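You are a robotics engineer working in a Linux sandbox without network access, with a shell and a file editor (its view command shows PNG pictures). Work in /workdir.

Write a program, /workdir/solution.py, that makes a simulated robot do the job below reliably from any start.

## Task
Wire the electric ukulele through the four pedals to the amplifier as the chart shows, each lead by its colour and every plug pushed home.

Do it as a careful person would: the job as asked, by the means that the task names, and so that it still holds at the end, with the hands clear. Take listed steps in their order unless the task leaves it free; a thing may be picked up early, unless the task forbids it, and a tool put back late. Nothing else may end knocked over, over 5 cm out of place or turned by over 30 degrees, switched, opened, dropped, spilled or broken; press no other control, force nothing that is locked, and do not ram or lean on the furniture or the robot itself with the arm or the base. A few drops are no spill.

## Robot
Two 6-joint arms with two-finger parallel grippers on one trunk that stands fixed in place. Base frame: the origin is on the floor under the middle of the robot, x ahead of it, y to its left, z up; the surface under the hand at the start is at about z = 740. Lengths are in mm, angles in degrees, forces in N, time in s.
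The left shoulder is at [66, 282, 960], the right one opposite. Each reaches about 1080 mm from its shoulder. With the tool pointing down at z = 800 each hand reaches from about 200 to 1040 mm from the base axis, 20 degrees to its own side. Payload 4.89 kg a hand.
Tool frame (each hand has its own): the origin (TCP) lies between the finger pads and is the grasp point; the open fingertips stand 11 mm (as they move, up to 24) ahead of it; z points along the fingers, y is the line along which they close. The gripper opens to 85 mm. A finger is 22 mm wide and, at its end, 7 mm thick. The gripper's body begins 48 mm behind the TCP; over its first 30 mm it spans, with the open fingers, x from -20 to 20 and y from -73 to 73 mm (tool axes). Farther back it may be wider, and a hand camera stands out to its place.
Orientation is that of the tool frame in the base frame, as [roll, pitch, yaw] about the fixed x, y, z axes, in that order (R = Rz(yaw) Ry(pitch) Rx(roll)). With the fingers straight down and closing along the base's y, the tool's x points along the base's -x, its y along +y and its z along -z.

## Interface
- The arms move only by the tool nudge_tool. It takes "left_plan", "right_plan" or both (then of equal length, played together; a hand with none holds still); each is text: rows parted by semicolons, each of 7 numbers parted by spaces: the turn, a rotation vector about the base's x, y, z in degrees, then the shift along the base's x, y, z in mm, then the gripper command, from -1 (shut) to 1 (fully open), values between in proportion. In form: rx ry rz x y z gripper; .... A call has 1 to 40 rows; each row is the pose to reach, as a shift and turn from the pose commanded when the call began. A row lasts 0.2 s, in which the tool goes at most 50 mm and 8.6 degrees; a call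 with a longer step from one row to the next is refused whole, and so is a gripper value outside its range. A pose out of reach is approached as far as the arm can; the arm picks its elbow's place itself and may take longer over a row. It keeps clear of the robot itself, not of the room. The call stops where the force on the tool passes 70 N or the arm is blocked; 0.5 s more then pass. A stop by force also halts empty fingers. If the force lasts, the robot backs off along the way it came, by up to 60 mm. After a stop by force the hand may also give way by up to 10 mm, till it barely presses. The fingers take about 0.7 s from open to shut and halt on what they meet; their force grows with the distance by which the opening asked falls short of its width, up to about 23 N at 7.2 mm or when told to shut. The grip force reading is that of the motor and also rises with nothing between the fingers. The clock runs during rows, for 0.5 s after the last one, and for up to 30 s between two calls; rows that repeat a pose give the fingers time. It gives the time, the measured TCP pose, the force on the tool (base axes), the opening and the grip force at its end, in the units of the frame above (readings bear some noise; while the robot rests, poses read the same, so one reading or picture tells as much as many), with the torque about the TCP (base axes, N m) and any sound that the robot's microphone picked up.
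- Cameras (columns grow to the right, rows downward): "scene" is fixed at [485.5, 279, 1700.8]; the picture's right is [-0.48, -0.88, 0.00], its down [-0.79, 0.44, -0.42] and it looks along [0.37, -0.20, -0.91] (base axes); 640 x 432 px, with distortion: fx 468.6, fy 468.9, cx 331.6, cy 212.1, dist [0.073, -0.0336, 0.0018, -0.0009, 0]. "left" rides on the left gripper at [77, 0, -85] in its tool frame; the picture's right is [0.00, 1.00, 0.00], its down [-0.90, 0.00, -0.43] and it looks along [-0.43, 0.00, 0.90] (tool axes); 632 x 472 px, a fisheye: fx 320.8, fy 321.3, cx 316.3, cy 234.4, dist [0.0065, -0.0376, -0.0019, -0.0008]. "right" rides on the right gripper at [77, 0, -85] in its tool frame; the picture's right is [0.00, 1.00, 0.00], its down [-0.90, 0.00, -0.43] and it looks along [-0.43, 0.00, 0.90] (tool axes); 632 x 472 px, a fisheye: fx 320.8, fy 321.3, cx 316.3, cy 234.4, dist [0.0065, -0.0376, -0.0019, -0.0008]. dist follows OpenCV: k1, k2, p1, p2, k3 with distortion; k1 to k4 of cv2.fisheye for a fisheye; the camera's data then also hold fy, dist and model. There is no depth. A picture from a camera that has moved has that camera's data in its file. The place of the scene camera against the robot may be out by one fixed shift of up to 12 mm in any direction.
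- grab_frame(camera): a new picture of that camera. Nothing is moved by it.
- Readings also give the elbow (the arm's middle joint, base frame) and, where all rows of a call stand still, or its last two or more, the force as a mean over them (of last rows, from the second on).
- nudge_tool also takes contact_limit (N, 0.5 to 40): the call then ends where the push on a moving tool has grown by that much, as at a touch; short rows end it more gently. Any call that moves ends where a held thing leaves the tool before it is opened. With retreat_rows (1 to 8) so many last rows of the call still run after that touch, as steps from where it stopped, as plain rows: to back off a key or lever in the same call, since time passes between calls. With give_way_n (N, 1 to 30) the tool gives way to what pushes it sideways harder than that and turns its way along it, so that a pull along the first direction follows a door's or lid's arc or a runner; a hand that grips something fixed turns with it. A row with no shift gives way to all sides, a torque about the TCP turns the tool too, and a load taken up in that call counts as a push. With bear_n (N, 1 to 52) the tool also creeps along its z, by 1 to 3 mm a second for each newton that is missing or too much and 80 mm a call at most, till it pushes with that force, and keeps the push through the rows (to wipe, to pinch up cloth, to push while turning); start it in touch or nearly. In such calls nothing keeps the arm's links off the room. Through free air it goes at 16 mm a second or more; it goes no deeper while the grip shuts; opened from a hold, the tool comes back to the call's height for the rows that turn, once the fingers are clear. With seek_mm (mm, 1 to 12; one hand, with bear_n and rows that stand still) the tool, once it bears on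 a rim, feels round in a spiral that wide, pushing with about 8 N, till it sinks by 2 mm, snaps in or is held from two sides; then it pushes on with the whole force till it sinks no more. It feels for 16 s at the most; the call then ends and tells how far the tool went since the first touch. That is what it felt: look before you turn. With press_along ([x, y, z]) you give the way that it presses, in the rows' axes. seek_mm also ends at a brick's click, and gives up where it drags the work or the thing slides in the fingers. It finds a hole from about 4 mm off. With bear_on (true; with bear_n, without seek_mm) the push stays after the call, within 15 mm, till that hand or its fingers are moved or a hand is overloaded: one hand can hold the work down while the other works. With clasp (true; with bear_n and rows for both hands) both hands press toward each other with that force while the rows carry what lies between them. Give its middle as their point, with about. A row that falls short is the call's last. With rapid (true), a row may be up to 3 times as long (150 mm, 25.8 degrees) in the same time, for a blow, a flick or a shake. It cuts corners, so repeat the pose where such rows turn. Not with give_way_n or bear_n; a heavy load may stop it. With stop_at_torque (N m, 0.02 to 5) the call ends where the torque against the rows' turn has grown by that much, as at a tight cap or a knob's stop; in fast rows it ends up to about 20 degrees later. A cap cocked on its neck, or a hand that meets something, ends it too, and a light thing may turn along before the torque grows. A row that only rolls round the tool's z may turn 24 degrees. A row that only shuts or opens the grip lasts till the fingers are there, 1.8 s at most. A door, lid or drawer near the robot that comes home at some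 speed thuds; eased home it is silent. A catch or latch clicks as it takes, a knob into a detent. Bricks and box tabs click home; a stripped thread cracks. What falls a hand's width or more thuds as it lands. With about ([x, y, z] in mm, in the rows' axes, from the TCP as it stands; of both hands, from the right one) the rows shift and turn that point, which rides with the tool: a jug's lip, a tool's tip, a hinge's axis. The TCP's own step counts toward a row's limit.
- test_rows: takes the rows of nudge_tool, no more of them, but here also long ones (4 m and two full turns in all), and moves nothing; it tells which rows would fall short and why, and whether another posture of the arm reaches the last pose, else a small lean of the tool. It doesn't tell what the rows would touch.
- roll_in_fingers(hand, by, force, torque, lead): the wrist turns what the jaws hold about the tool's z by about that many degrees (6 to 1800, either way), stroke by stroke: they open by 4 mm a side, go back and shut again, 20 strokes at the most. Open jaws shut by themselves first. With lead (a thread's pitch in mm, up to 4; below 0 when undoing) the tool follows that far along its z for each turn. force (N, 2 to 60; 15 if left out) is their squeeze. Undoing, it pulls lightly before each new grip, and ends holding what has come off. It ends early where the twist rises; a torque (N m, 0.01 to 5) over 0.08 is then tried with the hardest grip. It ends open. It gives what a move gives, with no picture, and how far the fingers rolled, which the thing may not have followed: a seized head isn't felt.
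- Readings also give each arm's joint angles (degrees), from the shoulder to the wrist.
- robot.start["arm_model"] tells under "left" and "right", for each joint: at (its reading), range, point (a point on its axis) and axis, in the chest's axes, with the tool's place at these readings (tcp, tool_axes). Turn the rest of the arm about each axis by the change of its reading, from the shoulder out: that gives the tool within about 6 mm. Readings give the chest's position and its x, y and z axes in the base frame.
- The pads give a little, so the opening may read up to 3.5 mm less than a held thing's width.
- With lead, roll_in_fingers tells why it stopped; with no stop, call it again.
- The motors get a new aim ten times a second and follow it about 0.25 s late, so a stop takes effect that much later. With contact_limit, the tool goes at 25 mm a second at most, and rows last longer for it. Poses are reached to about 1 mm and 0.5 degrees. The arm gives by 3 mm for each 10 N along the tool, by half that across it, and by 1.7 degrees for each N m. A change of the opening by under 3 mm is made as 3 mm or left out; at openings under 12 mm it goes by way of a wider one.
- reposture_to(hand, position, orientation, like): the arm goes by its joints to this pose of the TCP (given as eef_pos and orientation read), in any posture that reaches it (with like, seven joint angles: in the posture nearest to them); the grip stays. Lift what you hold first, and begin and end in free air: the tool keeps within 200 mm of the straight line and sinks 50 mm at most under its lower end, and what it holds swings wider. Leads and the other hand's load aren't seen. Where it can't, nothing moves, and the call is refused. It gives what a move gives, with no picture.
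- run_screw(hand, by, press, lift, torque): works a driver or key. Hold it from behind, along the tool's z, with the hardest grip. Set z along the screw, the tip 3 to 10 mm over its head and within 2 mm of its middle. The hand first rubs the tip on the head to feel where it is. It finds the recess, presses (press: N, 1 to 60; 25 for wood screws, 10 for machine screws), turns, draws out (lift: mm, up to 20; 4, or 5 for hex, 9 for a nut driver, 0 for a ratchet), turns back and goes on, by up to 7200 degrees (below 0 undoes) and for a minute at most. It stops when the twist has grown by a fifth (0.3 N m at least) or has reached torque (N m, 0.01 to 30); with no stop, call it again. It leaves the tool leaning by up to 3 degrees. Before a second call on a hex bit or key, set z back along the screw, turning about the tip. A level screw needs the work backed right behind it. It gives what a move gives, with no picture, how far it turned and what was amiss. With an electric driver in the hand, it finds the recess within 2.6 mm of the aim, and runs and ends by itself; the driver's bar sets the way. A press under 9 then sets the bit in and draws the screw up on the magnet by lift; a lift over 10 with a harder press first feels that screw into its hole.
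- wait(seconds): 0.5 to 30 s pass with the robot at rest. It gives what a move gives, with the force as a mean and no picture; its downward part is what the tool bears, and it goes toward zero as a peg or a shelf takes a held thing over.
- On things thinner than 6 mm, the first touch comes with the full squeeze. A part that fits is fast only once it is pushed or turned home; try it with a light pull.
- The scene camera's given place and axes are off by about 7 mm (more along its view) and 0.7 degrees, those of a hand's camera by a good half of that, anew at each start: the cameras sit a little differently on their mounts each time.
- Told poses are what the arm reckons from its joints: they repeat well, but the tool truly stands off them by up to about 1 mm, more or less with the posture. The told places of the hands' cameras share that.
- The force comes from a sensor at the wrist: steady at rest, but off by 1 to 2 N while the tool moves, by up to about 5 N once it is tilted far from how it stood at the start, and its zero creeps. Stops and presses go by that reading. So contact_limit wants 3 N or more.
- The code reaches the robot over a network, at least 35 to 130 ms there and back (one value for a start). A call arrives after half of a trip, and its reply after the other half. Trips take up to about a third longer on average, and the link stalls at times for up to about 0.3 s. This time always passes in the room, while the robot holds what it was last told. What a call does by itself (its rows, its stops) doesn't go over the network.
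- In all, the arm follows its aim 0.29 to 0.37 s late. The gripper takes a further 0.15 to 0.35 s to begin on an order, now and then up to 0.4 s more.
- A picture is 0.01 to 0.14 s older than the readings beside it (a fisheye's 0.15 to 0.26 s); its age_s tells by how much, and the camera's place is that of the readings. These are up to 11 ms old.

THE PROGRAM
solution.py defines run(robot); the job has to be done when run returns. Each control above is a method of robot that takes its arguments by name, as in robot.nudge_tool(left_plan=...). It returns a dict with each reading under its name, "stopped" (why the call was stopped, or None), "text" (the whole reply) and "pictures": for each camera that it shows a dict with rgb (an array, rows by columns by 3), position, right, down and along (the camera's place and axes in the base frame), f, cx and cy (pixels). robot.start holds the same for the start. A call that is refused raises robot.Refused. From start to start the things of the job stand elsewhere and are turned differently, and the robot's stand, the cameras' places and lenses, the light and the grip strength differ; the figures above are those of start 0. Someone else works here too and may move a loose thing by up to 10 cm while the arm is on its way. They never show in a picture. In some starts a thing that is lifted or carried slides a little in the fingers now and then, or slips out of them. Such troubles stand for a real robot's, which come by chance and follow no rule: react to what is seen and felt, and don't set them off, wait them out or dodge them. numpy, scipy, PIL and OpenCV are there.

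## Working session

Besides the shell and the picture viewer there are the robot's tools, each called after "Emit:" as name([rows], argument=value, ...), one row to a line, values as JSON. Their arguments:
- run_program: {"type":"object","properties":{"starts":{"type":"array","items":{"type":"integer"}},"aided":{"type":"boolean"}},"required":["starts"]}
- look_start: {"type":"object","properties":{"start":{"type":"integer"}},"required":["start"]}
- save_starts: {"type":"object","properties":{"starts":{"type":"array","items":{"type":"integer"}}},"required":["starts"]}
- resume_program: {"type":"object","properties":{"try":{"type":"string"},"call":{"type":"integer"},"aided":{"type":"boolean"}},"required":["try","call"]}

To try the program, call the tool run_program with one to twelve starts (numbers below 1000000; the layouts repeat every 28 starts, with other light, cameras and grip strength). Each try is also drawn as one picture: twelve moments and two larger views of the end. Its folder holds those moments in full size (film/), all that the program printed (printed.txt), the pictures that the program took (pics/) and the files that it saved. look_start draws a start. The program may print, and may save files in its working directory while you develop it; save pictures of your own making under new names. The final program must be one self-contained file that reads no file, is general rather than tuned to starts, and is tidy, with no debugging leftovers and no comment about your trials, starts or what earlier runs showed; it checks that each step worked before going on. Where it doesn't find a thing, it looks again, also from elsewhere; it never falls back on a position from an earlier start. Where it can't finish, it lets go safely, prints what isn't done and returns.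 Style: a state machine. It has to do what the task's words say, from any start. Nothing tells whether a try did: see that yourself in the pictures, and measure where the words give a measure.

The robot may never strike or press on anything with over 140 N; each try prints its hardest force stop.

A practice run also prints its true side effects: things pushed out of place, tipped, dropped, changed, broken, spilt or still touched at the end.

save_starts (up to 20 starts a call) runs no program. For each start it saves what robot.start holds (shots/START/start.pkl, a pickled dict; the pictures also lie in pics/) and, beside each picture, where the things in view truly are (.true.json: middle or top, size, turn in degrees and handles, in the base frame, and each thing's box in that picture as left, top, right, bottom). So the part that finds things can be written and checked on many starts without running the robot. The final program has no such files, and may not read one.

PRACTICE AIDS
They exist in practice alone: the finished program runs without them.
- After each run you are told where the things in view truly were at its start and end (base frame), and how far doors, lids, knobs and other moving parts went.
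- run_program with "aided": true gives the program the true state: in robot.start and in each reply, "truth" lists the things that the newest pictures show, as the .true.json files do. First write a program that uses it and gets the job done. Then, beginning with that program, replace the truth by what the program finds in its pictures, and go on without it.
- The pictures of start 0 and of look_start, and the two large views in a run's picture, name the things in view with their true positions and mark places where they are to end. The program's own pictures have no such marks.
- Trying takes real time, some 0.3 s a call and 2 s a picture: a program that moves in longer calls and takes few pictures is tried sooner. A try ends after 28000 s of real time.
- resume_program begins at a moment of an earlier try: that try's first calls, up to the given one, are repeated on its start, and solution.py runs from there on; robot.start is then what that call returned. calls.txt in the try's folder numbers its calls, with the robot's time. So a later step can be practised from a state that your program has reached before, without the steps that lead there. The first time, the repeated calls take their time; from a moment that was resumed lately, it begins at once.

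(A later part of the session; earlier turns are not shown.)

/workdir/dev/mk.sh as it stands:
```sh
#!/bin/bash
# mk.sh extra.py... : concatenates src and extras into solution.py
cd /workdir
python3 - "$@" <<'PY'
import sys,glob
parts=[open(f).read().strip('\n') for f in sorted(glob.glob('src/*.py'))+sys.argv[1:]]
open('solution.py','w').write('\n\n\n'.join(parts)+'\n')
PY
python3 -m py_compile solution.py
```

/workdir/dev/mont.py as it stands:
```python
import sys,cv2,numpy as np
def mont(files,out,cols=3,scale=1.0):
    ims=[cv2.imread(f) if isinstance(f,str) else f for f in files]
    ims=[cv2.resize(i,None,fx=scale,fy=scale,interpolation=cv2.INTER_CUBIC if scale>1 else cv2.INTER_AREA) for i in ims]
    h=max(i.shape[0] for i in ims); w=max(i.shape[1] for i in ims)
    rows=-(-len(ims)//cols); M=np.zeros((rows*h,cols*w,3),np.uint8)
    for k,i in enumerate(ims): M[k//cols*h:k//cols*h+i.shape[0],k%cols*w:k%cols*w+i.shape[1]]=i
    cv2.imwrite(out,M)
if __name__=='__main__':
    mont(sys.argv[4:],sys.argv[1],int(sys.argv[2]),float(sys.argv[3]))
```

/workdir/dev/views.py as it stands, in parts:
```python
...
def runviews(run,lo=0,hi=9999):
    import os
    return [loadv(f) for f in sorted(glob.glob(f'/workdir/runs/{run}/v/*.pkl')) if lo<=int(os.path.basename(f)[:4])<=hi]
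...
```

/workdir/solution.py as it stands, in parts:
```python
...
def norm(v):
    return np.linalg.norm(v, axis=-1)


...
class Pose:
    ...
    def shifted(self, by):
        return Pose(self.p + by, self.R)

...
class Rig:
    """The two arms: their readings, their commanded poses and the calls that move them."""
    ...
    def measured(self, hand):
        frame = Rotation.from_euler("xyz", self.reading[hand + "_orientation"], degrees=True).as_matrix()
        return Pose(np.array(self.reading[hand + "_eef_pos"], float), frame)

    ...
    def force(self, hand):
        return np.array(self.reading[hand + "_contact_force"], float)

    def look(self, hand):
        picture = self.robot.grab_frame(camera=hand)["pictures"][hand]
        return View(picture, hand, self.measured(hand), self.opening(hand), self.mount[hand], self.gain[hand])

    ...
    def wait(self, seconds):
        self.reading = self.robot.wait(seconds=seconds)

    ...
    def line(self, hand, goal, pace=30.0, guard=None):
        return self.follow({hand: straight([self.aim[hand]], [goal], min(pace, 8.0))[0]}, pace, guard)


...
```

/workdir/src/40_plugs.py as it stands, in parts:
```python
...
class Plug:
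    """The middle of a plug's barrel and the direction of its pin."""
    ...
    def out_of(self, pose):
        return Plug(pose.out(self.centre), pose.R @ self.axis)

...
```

View /tmp/a.png

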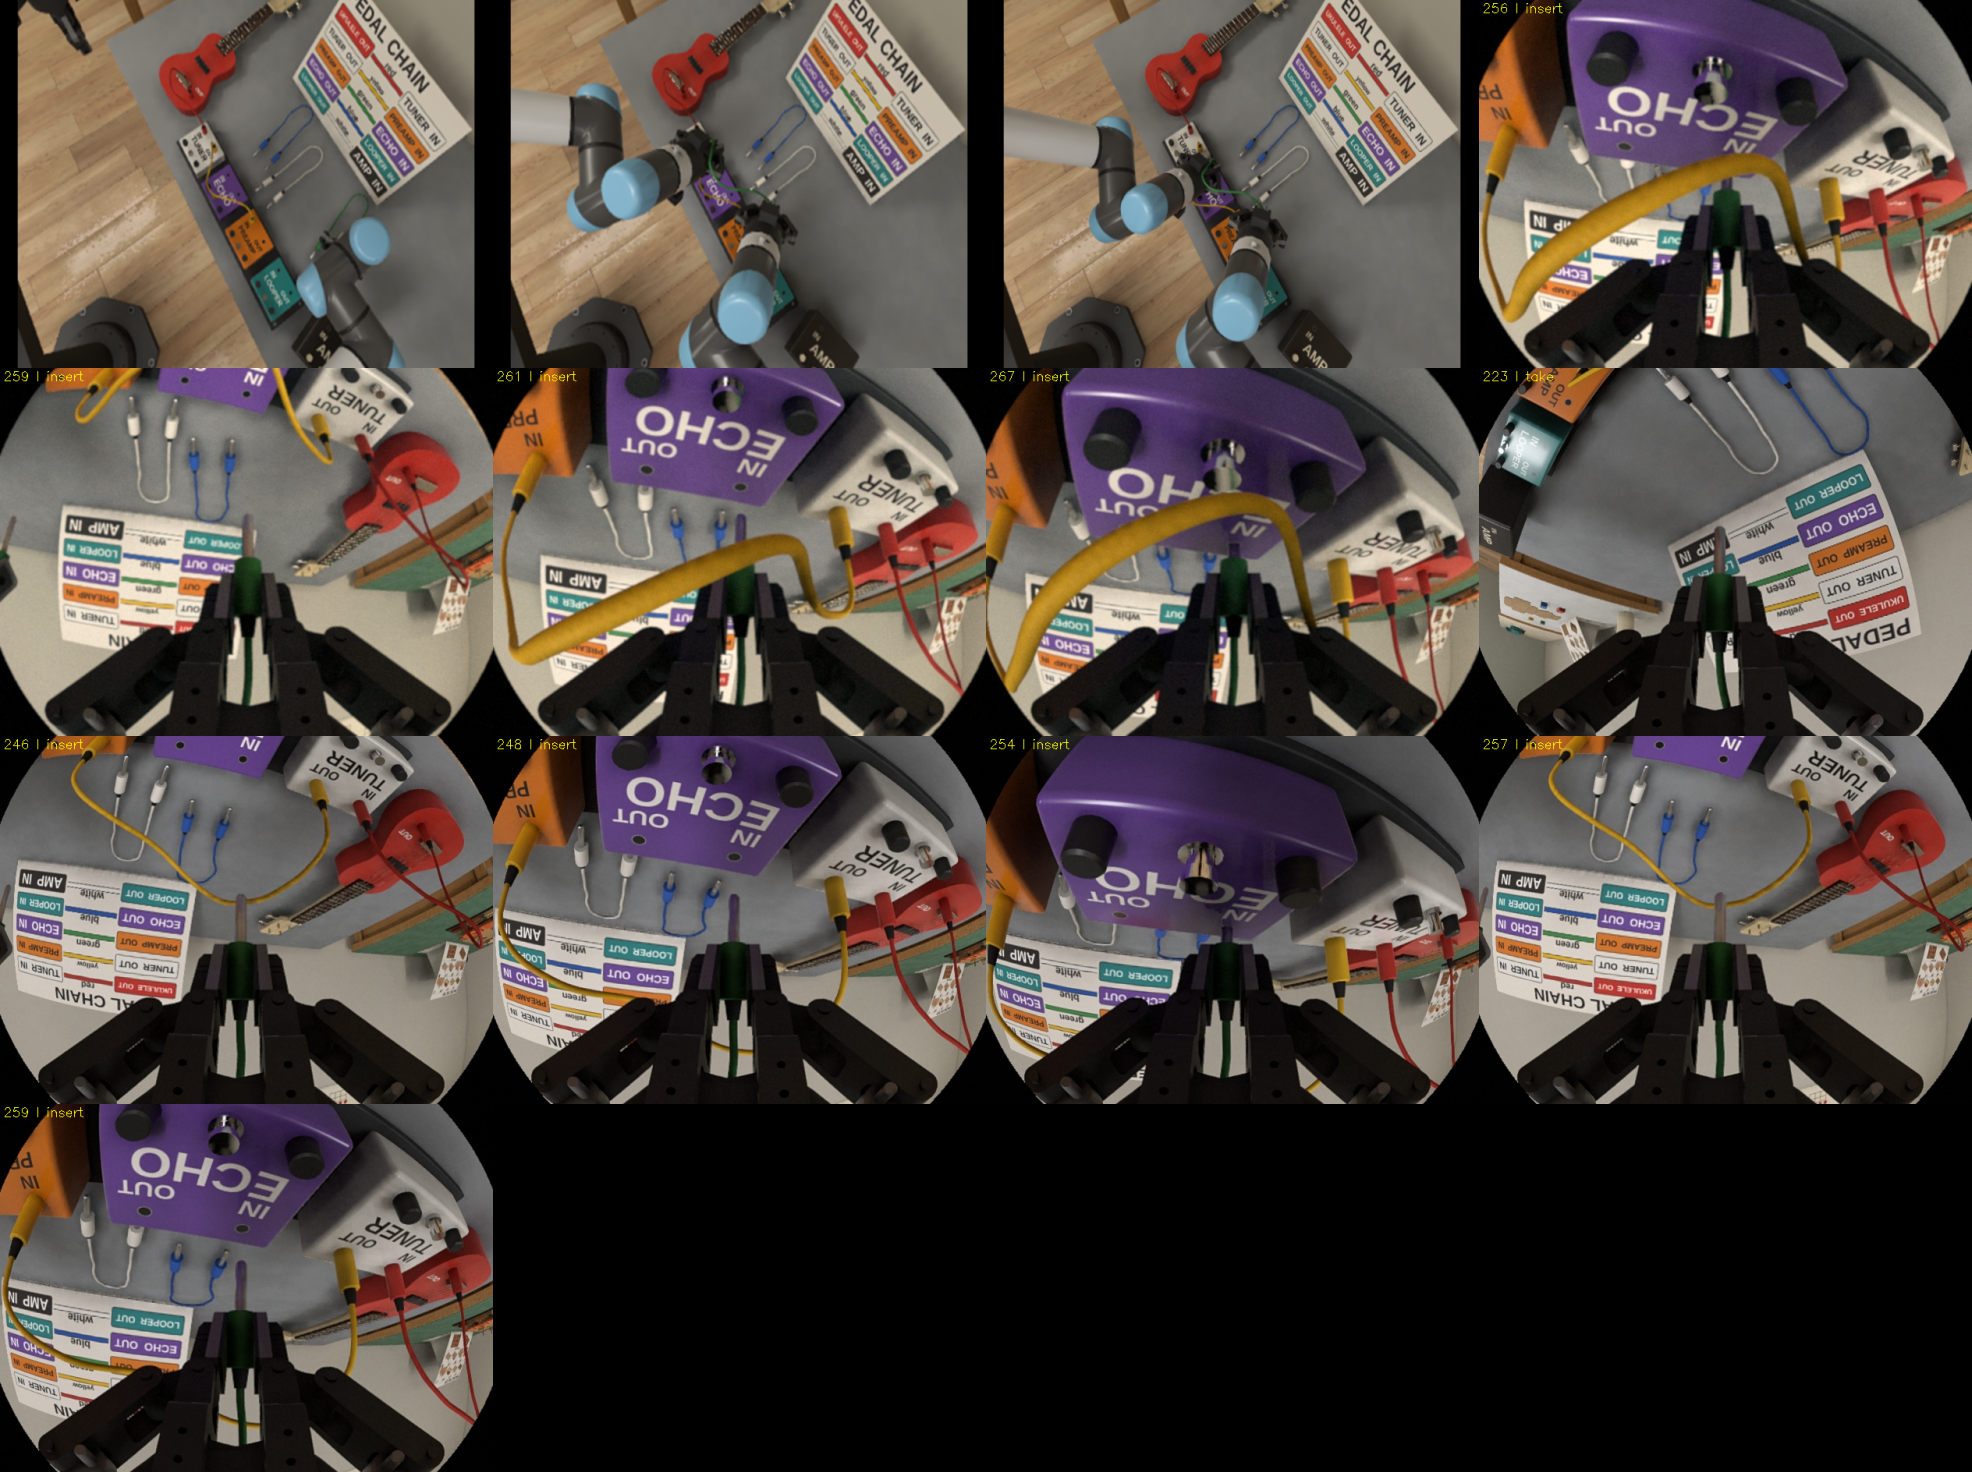

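```bash
cd /workdir; sed -n 238,248p runs/015_start10/calls.txt; cat > /tmp/exp.py <<'EOF'
def run(robot):
    rig = Rig(robot); rig.asked = {'left': 0, 'right': 0}
    rig.wait(1)
    F0 = rig.force('left'); M0 = np.array(rig.reading['left_moment']); P0 = rig.measured('left')
    def rep(n):
        r = rig.reading; P = rig.measured('left')
        print(n, (P.p - P0.p).round(1), Rotation.from_matrix(P.R @ P0.R.T).as_rotvec(degrees=True).round(1), (rig.force('left') - F0).round(1), (np.array(r['left_moment']) - M0).round(2), r.get('heard'), (r.get('stopped') or '')[26:])
    print(P0.p, rig.reading['left_orientation'])
    for i in range(11):
        rig.line('left', rig.aim['left'].shifted(-4 * Z), pace=2); rig.wait(0.5); rep(i)
        if norm(rig.force('left') - F0) > 30: break
    import pickle
    cv2.imwrite('r.png', robot.grab_frame(camera='right')['pictures']['right']['rgb'][..., ::-1])
    cv2.imwrite('l.png', robot.grab_frame(camera='left')['pictures']['left']['rgb'][..., ::-1])
EOF
dev/mk.sh /tmp/exp.py; sed -i "s/print('   RESYNC'.*/pass/" solution.py
```

```text
238 448.9 s nudge_tool
239 449.0 s grab_frame
240 451.2 s nudge_tool
241 451.3 s grab_frame
242 453.0 s nudge_tool
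243 454.3 s nudge_tool
244 459.9 s nudge_tool
245 477.2 s nudge_tool
246 494.1 s nudge_tool
247 494.1 s grab_frame
248 496.4 s nudge_tool
```

Emit:
resume_program(try="015_start10", call=243)

```text
start 10: the program ran to its end; ended at 470 s after 13 calls; force stops 0; side effects: green patch a is still touched; green patch b is still touched; yellow patch is still touched; green patch is still touched; picture: runs/016_start10/film.png
truly, at the start (base frame, mm): red lead middle [972.0, -52.0, 743.0]; red plug middle [855.0, -66.0, 747.0], turned -74.0 degrees; red plug middle [872.0, -114.0, 747.0], turned -69.0 degrees; yellow lead middle [1009.0, 247.0, 743.0]; yellow plug middle [893.0, 234.0, 747.0], turned -71.0 degrees; yellow plug middle [909.0, 186.0, 747.0], turned -71.0 degrees; green lead middle [1006.0, -163.0, 743.0]; green plug middle [889.0, -172.0, 747.0], turned -74.0 degrees; green plug middle [903.0, -220.0, 747.0], turned -74.0 degrees; blue lead middle [1009.0, 126.0, 743.0]; blue plug middle [892.0, 126.0, 747.0], turned -77.0 degrees; blue plug middle [903.0, 77.0, 747.0], turned -77.0 degrees; white lead middle [965.0, 22.0, 743.0]; white plug middle [848.0, 39.0, 747.0], turned -89.0 degrees; white plug middle [852.0, -11.0, 747.0], turned -83.0 degrees; practice amplifier middle [773.0, -356.0, 795.0], turned -75.0 degrees
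truly, at the end (base frame, mm): red lead middle [756.0, 295.0, 899.0]; red plug middle [778.0, 344.0, 782.0], turned -55.0 degrees; red plug middle [763.0, 233.0, 796.0], turned 151.0 degrees; yellow lead middle [729.0, 70.0, 859.0]; yellow plug middle [763.0, 177.0, 796.0], turned 66.0 degrees; yellow plug middle [763.0, -27.0, 796.0], turned -125.0 degrees; green lead middle [755.0, 24.0, 963.0]; green plug middle [764.0, 102.0, 826.0], turned -8.0 degrees; green plug middle [803.0, -66.0, 917.0], turned 163.0 degrees; blue lead middle [1009.0, 126.0, 743.0]; blue plug middle [892.0, 126.0, 747.0], turned -77.0 degrees; blue plug middle [903.0, 77.0, 747.0], turned -77.0 degrees; white lead middle [965.0, 22.0, 743.0]; white plug middle [848.0, 39.0, 747.0], turned -89.0 degrees; white plug middle [852.0, -11.0, 747.0], turned -83.0 degrees; practice amplifier middle [773.0, -356.0, 795.0], turned -75.0 degrees
[757.5  99.9 852.9] [-179.9, 40.2, -159.8]
0 [ 0.2  0.  -4.1] [ 0.  -0.1  0. ] [0.6 0.4 0.7] [-0.02  0.   -0.03] None 
1 [-0.1 -0.1 -4.1] [ 0.1 -0.3  0.1] [-1.1  1.2  7.3] [ 0.06 -0.09 -0.02] None 
2 [-0.3 -0.2 -4.2] [ 0.2 -0.7  0.1] [-1.6  1.7 15.1] [ 0.15 -0.06  0.01] None 
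3 [-0.8 -0.5 -4. ] [ 0.3 -1.   0.1] [-2.6  2.4 22.3] [ 0.23 -0.14  0.03] None 
4 [-1.  -0.4 -4.1] [ 0.2 -1.1  0.3] [-4.4  1.5 29.7] [ 0.23 -0.09  0.04] None
```

```bash
cd /workdir; cat > /tmp/t13.py <<'EOF'
from views import *
import copy
np.set_printoptions(suppress=True)
rows=[]
for run in sorted(glob.glob('/workdir/runs/015_*')):
    run=run.split('/')[-1]
    for v in runviews(run,40):
        if v.opening<20 and v.held[v.hand] and v.state in('take','insert'):
            h=Plug(*v.held[v.hand]); p=h.out_of(v.tool)
            tr=[t for t in v.truth if t['name']==v.colour+' plug']
            if not tr: continue
            t=min(tr,key=lambda t:norm(np.array(t['centre'])-p.centre))
            e=(np.array(t['centre'])-(p.centre+10*p.axis))
            rows.append((run,v.call,v.colour,v.hand,v.state,e@v.tool.R,t['tilt'],np.degrees(np.arccos(-p.axis[2]))))
E=np.array([r[5] for r in rows]); print(len(E),np.median(E,axis=0).round(1),np.percentile(np.abs(E-np.median(E,axis=0)),[50,90],axis=0).round(1))
for r in rows:
    if norm(r[5]-np.median(E,axis=0))>2.3 or abs(r[6]-r[7])>2.5: print(r[:5],r[5].round(1),r[6],round(r[7],1))
EOF
dev/py /tmp/t13.py
```

```text
173 [-1.   0.1 -0.7] [[0.4 0.4 0.5]
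 [1.3 1.1 1.1]]
('015_start10', 239, 'green', 'left', 'insert') [-1.4 -0.9 -1.3] 6 0.1
('015_start10', 241, 'green', 'left', 'insert') [-1.2 -0.8 -1.2] 6 0.2
('015_start10', 247, 'green', 'left', 'insert') [-1.2  0.1 -1.5] 4 0.7
('015_start10', 250, 'green', 'left', 'insert') [-0.8 -0.4 -0.5] 4 0.2
('015_start10', 252, 'green', 'left', 'insert') [-0.1 -0.6  0.3] 5 0.2
('015_start10', 256, 'green', 'left', 'insert') [-0.  -0.4  0.5] 5 0.2
('015_start10', 259, 'green', 'left', 'insert') [ 0.7 -0.4 -0. ] 3 0.2
('015_start10', 261, 'green', 'left', 'insert') [ 0.5 -0.3 -0.2] 3 0.2
('015_start13', 160, 'yellow', 'left', 'take') [ 0.2  2.  -0.9] 1 1.3
('015_start26', 223, 'green', 'left', 'take') [-5.2 -0.5 -0.6] 5 6.9
('015_start26', 246, 'green', 'left', 'insert') [-6.1  0.1 -0.1] 2 0.1
('015_start26', 248, 'green', 'left', 'insert') [-6.2  0.3  0. ] 2 0.1
('015_start26', 254, 'green', 'left', 'insert') [-6.4  0.1 -0. ] 1 0.3
('015_start26', 257, 'green', 'left', 'insert') [-5.6 -0.1 -1.1] 1 0.2
('015_start26', 259, 'green', 'left', 'insert') [-6.1  0.4 -0.9] 1 0.2
('015_start43', 89, 'red', 'right', 'take') [-2.4  0.4  2.4] 1 2.2
('015_start43', 92, 'red', 'right', 'insert') [-1.9 -0.1  2.6] 1 0.1
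('015_start43', 94, 'red', 'right', 'insert') [-1.7  0.5  2.8] 1 0.1
('015_start43', 323, 'blue', 'right', 'insert') [-1.8  0.2  1.2] 3 0.2
('015_start43', 325, 'blue', 'right', 'insert') [-1.6  0.3  0.7] 3 0.2
```

```bash
cd /workdir; ls; ls dev src; cat dev/mk.sh; wc -l src/*.py; cat src/10_core.py src/20_rig.py
```

```text
__pycache__
dev
pics
runs
shots
solution.py
src
start0
dev:
base.py
cam.py
hooks.py
kin.py
mk.sh
mont.py
py
stub.py
sv.py
views.py

src:
10_core.py
20_rig.py
30_sight.py
40_plugs.py
50_plan.py
60_job.py
#!/bin/bash
# mk.sh extra.py... : concatenates src and extras into solution.py
cd /workdir
python3 - "$@" <<'PY'
import sys,glob
parts=[open(f).read().strip('\n') for f in sorted(glob.glob('src/*.py'))+sys.argv[1:]]
open('solution.py','w').write('\n\n\n'.join(parts)+'\n')
PY
python3 -m py_compile solution.py
  229 src/10_core.py
  129 src/20_rig.py
  224 src/30_sight.py
  185 src/40_plugs.py
   95 src/50_plan.py
  388 src/60_job.py
 1250 total
"""Wire an electric ukulele through four pedals to an amplifier as a chart shows.

The plugs lie flat near the limit of reach and go into sockets that face up.  So one hand picks a
plug up by its pin and passes it to the other, which takes the barrel from behind and pushes it home.
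Lengths are in mm, angles in degrees, all in the base frame.
"""
import itertools
from dataclasses import dataclass

import cv2
import numpy as np
from scipy.ndimage import maximum_filter
from scipy.optimize import least_squares
from scipy.spatial.transform import Rotation

X, Y, Z = np.eye(3)
HANDS = ("left", "right")
SIDE = {"left": 1, "right": -1}
OTHER = {"left": "right", "right": "left"}
DOWN = np.diag([-1.0, 1.0, -1.0])

TABLE_Z = 740.0
FULL_OPENING = 85.0
FINGERTIP, FINGER_HALF_WIDTH = 23.5, 11.0


class Setback(Exception):
    """A step did not work out; the state machine decides what to try next."""


# ---------------------------------------------------------------------------------------- geometry

def unit(v):
    v = np.asarray(v, float)
    return v / (np.linalg.norm(v, axis=-1, keepdims=True) + 1e-12)


def norm(v):
    return np.linalg.norm(v, axis=-1)


def dot(a, b):
    return np.sum(a * b, axis=-1)


def sin(angle):
    return np.sin(np.radians(angle))


def cos(angle):
    return np.cos(np.radians(angle))


def angle_of(y, x):
    return np.degrees(np.arctan2(y, x))


def heading(angle):
    return np.array([cos(angle), sin(angle), 0.0])


def turn(axis, angle):
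    return Rotation.from_rotvec(unit(axis) * angle, degrees=True).as_matrix()


def turn_between(a, b):
    """Size of the turn from frame a to frame b."""
    return np.degrees(np.arccos(np.clip((np.sum(a * b, axis=(-1, -2)) - 1) / 2, -1, 1)))


def normal_part(v, axis):
    return unit(v - axis * dot(v, axis)[..., None])


@dataclass
class Pose:
    """A place and a frame; either may be a whole stack of them."""
    p: np.ndarray
    R: np.ndarray

    def __getitem__(self, i):
        return Pose(self.p[i], self.R[i])

    def shifted(self, by):
        return Pose(self.p + by, self.R)

    def backed(self, distance):
        return self.shifted(-distance * self.R[..., 2])

    def out(self, local):
        return self.p + self.R @ local

    def into(self, point):
        return (point - self.p) @ self.R

    @staticmethod
    def stack(poses):
        return Pose(np.array([a.p for a in poses]), np.array([a.R for a in poses]))

    @staticmethod
    def joined(stacks):
        return Pose(np.concatenate([a.p for a in stacks]), np.concatenate([a.R for a in stacks]))


def straight(starts, goals, step=8.0):
    """Equally many poses along the straight way from each start to its goal, without the start."""
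    sizes = [max(norm(b.p - a.p) / step, turn_between(a.R, b.R) / 2.5) for a, b in zip(starts, goals)]
    count = int(max(sizes)) + 1
    s = np.arange(1, count + 1)[:, None] / count
    spins = [Rotation.from_matrix(b.R @ a.R.T).as_rotvec() for a, b in zip(starts, goals)]
    return [Pose(a.p + s * (b.p - a.p), Rotation.from_rotvec(s * spin).as_matrix() @ a.R)
            for a, b, spin in zip(starts, goals, spins)]


def leaning(azimuth, lean):
    """The frame of a tool that points down and leans its wrist and camera toward an azimuth."""
    return turn(Z, azimuth - 180) @ turn(Y, -lean) @ DOWN


@dataclass
class Box:
    pose: Pose
    half: np.ndarray

    @staticmethod
    def standing(middle, yaw, size, foot):
        return Box(Pose(np.array([middle[0], middle[1], foot + size[2] / 2]), turn(Z, yaw)), np.array(size) / 2)

    def distance(self, points):
        d = np.abs(self.pose.into(points)) - self.half
        return norm(np.maximum(d, 0)) + np.minimum(d.max(axis=-1), 0)


# -------------------------------------------------------------------------------------------- arms

def gripper_balls(opening):
    """Balls (x, y, z, radius) that cover the gripper, in the tool frame; the finger pads come first."""
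    half = opening / 2
    tip = FINGERTIP - 12.5 * (opening / FULL_OPENING) ** 3
    pads = [(x, s * (half + 3.5), tip - z, 3.6) for s in (-1, 1) for x in (-7.5, 0, 7.5) for z in (3.6, 11, 19, 27)]
    rest = [(0, 0, -68, 24), (0, 0, -105, 42), (0, 0, -140, 42), (0, 0, -185, 45),
            (83, 0, -98, 22), (55, 0, -110, 12), (-42, 0, -88, 22)]
    for s in (-1, 1):
        rest += [(0, s * (half + 7), tip - 36, 12), (0, s * (half + 10), tip - 52, 17),
                 (0, s * (0.5 * half + 34), -48, 19), (0, s * (48 + 0.2 * half), -66, 19), (0, s * 25, -72, 24)]
    return np.array(pads + rest, float)


PAD_BALLS = 24


class Arm:
    """Closed-form kinematics of one arm with its elbow up; the left arm mirrors the right one."""

    def __init__(self, start, hand):
        model = start["arm_model"][hand]
        self.used = [i for i, axis in enumerate(model["axis"]) if np.any(axis)]
        point, axis = (np.array(model[k], float)[self.used] for k in ("point", "axis"))
        self.limits = np.array(model["range"], float)[self.used]
        self.base = np.array(start["chest position"]) + point[0]
        self.mirror = np.array([1.0, -SIDE[hand], 1.0])
        self.upper = norm(np.cross(point[2] - point[1], axis[1]))
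        self.fore = norm(np.cross(point[3] - point[2], axis[1]))
        self.offset = abs((point[5] - point[0]) @ axis[1])
        self.wrist = abs((point[5] - point[4]) @ axis[4])
        self.length = abs((model["tcp"] - point[4]) @ axis[5])

    @staticmethod
    def _plane(q0):
        zero = np.zeros_like(q0)
        return np.stack([cos(q0), sin(q0), zero], -1), np.stack([-sin(q0), cos(q0), zero], -1)

    def joints(self, pose):
        """Joint angles for a pose, and the angle left to the nearest limit or singular posture."""
        x, z = pose.R[..., 0] * self.mirror, pose.R[..., 2] * self.mirror
        centre = (pose.p - self.base) * self.mirror - self.length * z
        radius = np.maximum(norm(centre[..., :2]), self.offset)
        q0 = angle_of(centre[..., 1], centre[..., 0]) - np.degrees(np.arcsin(self.offset / radius))
        ahead, across = self._plane(q0)
        link = unit(np.cross(across, z))
        end = centre + self.wrist * link
        u, v = dot(end, ahead), end[..., 2]
        bend = (u * u + v * v - self.upper ** 2 - self.fore ** 2) / (2 * self.upper * self.fore)
        q2 = np.degrees(np.arccos(np.clip(bend, -1, 1)))
        q1 = angle_of(u, v) - angle_of(self.fore * sin(q2), self.upper + self.fore * cos(q2))
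        q3 = (q1 + q2 + angle_of(-link[..., 2], -dot(link, ahead)) + 77) % 360 - 77
        q4 = np.degrees(np.arccos(np.clip(dot(z, across), -1, 1)))
        q5 = angle_of(dot(np.cross(link, x), z), dot(link, x))
        q = np.stack([q0, q1, q2, q3, q4, q5], -1)
        spare = np.minimum(q - self.limits[:, 0], self.limits[:, 1] - q).min(axis=-1)
        return q, np.minimum.reduce([spare - 2, q2 - 14, q4 - 18, 162 - q4])

    def _chain(self, q):
        q0, q1, q2, q3, q4, q5 = (q[..., i] for i in range(6))
        ahead, across = self._plane(q0)

        def lean(angle):
            return ahead * sin(angle)[..., None] + Z * cos(angle)[..., None]

        elbow = self.upper * lean(q1)
        end = elbow + self.fore * lean(q1 + q2)
        link = -lean(90 - (q3 - q1 - q2))
        z = across * cos(q4)[..., None] + np.cross(link, across) * sin(q4)[..., None]
        x = link * cos(q5)[..., None] + np.cross(z, link) * sin(q5)[..., None]
        return elbow, end, across, link, x, z

    def pose(self, q):
        _, end, across, link, x, z = self._chain(q)
        p = end + self.offset * across - self.wrist * link + self.length * z
        x, z = x * self.mirror, z * self.mirror
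        return Pose(self.base + p * self.mirror, np.stack([x, np.cross(z, x), z], -1))

    def swing(self, a, b):
        """Poses from a to b, without a, with every joint turning evenly."""
        start, end = self.joints(a)[0], self.joints(b)[0]
        count = int(np.abs(end - start).dot([14, 14, 9, 5, 4, 3]) / 9) + 1
        return self.pose(start + np.arange(1, count + 1)[:, None] / count * (end - start))

    def balls(self, pose, opening):
        """Centres and radii of balls that cover gripper, wrist and forearm."""
        elbow, end, across, link, _, z = self._chain(self.joints(pose)[0])
        corner = end + self.offset * across
        centre = corner - self.wrist * link
        links = [centre - 15 * z, (centre + corner) / 2, corner + 15 * link, (corner + end) / 2, end - 10 * across]
        links += [end + s * (elbow - end) for s in (0.2, 0.4, 0.6, 0.8, 1.0)]
        gripper = gripper_balls(opening)
        held = pose.p[..., None, :] + gripper[:, :3] @ np.swapaxes(pose.R, -1, -2)
        centres = np.concatenate([held, self.base + np.stack(links, -2) * self.mirror], -2)
        return centres, np.r_[gripper[:, 3], np.full(len(links), 52.0)]


# ----------------------------------------------------------------------------------------- cameras

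class View:
    """One picture of a hand camera, with that camera's mounting error taken out."""

    def __init__(self, picture, hand, tool, opening, mount, gain):
        self.hand, self.tool, self.opening = hand, tool, opening
        left, _, right = np.linalg.svd(np.array([picture["right"], picture["down"], picture["along"]], float).T)
        self.told = Pose(np.array(picture["position"], float), left @ right)
        self.focal = np.array([picture["f"], picture.get("fy", picture["f"])])
        self.centre = np.array([picture["cx"], picture["cy"]])
        self.dist = np.array(picture["dist"], float)
        self.raw = np.asarray(picture["rgb"])
        self.remount(mount)
        self.rebalance(gain)

    def remount(self, mount):
        self.eye = Pose(self.told.out(mount[:3]), self.told.R @ Rotation.from_rotvec(mount[3:], degrees=True).as_matrix())

    def rebalance(self, gain):
        self.rgb = (self.raw * gain).astype(np.float32)

    def project(self, points):
        local = self.eye.into(points)
        radius = norm(local[..., :2]) + 1e-9
        angle = np.minimum(np.arctan2(radius, local[..., 2]), 1.4)
        bent = angle * (1 + sum(k * angle ** (2 * i + 2) for i, k in enumerate(self.dist)))
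        return self.centre + self.focal * local[..., :2] * (bent / radius)[..., None]

    def ray(self, pixels):
        flat = (np.asarray(pixels, float) - self.centre) / self.focal
        bent = angle = norm(flat)
        for _ in range(12):
            angle = np.minimum(bent / (1 + sum(k * angle ** (2 * i + 2) for i, k in enumerate(self.dist))), 1.4)
        local = np.concatenate([unit(flat) * np.sin(angle)[..., None], np.cos(angle)[..., None]], -1)
        return local @ self.eye.R.T

    def at_height(self, pixels, z):
        ray = self.ray(pixels)
        return self.eye.p + ray * ((z - self.eye.p[2]) / np.minimum(ray[..., 2], -1e-3))[..., None]

    def sample(self, image, points):
        """Values of an image of this view's size at a two-dimensional array of points."""
        pixels = self.project(points).astype(np.float32)
        return cv2.remap(image, pixels[..., 0], pixels[..., 1], cv2.INTER_LINEAR)


# ------------------------------------------------------------------------------------------ motion

class Rig:
    """The two arms: their readings, their commanded poses and the calls that move them."""

    def __init__(self, robot):
        self.robot = robot
        self.reading = robot.start
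        self.arms = {hand: Arm(robot.start, hand) for hand in HANDS}
        self.aim = {hand: self.measured(hand) for hand in HANDS}
        self.asked = {hand: min(self.opening(hand), FULL_OPENING) for hand in HANDS}
        self.mount = {hand: np.zeros(6) for hand in HANDS}
        self.gain = {hand: np.ones(3) for hand in HANDS}

    def measured(self, hand):
        frame = Rotation.from_euler("xyz", self.reading[hand + "_orientation"], degrees=True).as_matrix()
        return Pose(np.array(self.reading[hand + "_eef_pos"], float), frame)

    def opening(self, hand):
        return self.reading[hand + "_opening"]

    def force(self, hand):
        return np.array(self.reading[hand + "_contact_force"], float)

    def look(self, hand):
        picture = self.robot.grab_frame(camera=hand)["pictures"][hand]
        return View(picture, hand, self.measured(hand), self.opening(hand), self.mount[hand], self.gain[hand])

    def call(self, rows, **options):
        """Plays each hand's poses as the rows of one call; tells why it was stopped, or None."""
        for hand, poses in rows.items():
            start = self.aim[hand]
            turns = Rotation.from_matrix(poses.R @ start.R.T).as_rotvec(degrees=True)
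            grips = np.full((len(turns), 1), 2 * self.asked[hand] / FULL_OPENING - 1)
            table = np.hstack([turns, poses.p - start.p, grips])
            options[hand + "_plan"] = "; ".join(" ".join(f"{v:.3f}" for v in row) for row in table)
        self.reading = self.robot.nudge_tool(**options)
        stopped = self.reading["stopped"]
        for hand, poses in rows.items():
            self.aim[hand] = self.measured(hand) if stopped else poses[-1]
        return stopped

    def stay(self, hand, count, **options):
        return self.call({hand: Pose.stack([self.aim[hand]] * count)}, **options)

    def wait(self, seconds):
        self.reading = self.robot.wait(seconds=seconds)

    def grip(self, hand, opening):
        self.asked[hand] = opening
        self.stay(hand, 4)
        return self.opening(hand)

    def follow(self, paths, pace=40.0, guard=None):
        """Follows finely sampled paths in step, at pace mm a row; with guard it ends at a push of that many N."""
        ways = {hand: Pose.joined([Pose.stack([self.aim[hand]]), path]) for hand, path in paths.items()}
        steps = np.max([np.maximum(norm(np.diff(way.p, axis=0)) / pace, turn_between(way.R[1:], way.R[:-1]) / 7.5)
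                        for way in ways.values()], axis=0)
        rows, load = [], 0.0
        for i, step in enumerate(steps):
            if load + step > 1 and i:
                rows.append(i)
                load = 0.0
            load += step
        rows += [len(steps)] * 3
        options = {"contact_limit": guard} if guard else {}
        while rows:
            turned = np.any([turn_between(way.R[rows], self.aim[hand].R) > 150 for hand, way in ways.items()], axis=0)
            count = min(40, np.argmax(turned) if turned.any() else len(rows))
            stopped = self.call({hand: way[rows[:count]] for hand, way in ways.items()}, **options)
            if stopped:
                return stopped
            rows = rows[count:]
        for hand in paths:
            if norm(self.measured(hand).p - self.aim[hand].p) > 3:
                print('   RESYNC', hand, (self.measured(hand).p - self.aim[hand].p).round(1))
        return None

    def line(self, hand, goal, pace=30.0, guard=None):
        return self.follow({hand: straight([self.aim[hand]], [goal], min(pace, 8.0))[0]}, pace, guard)
```

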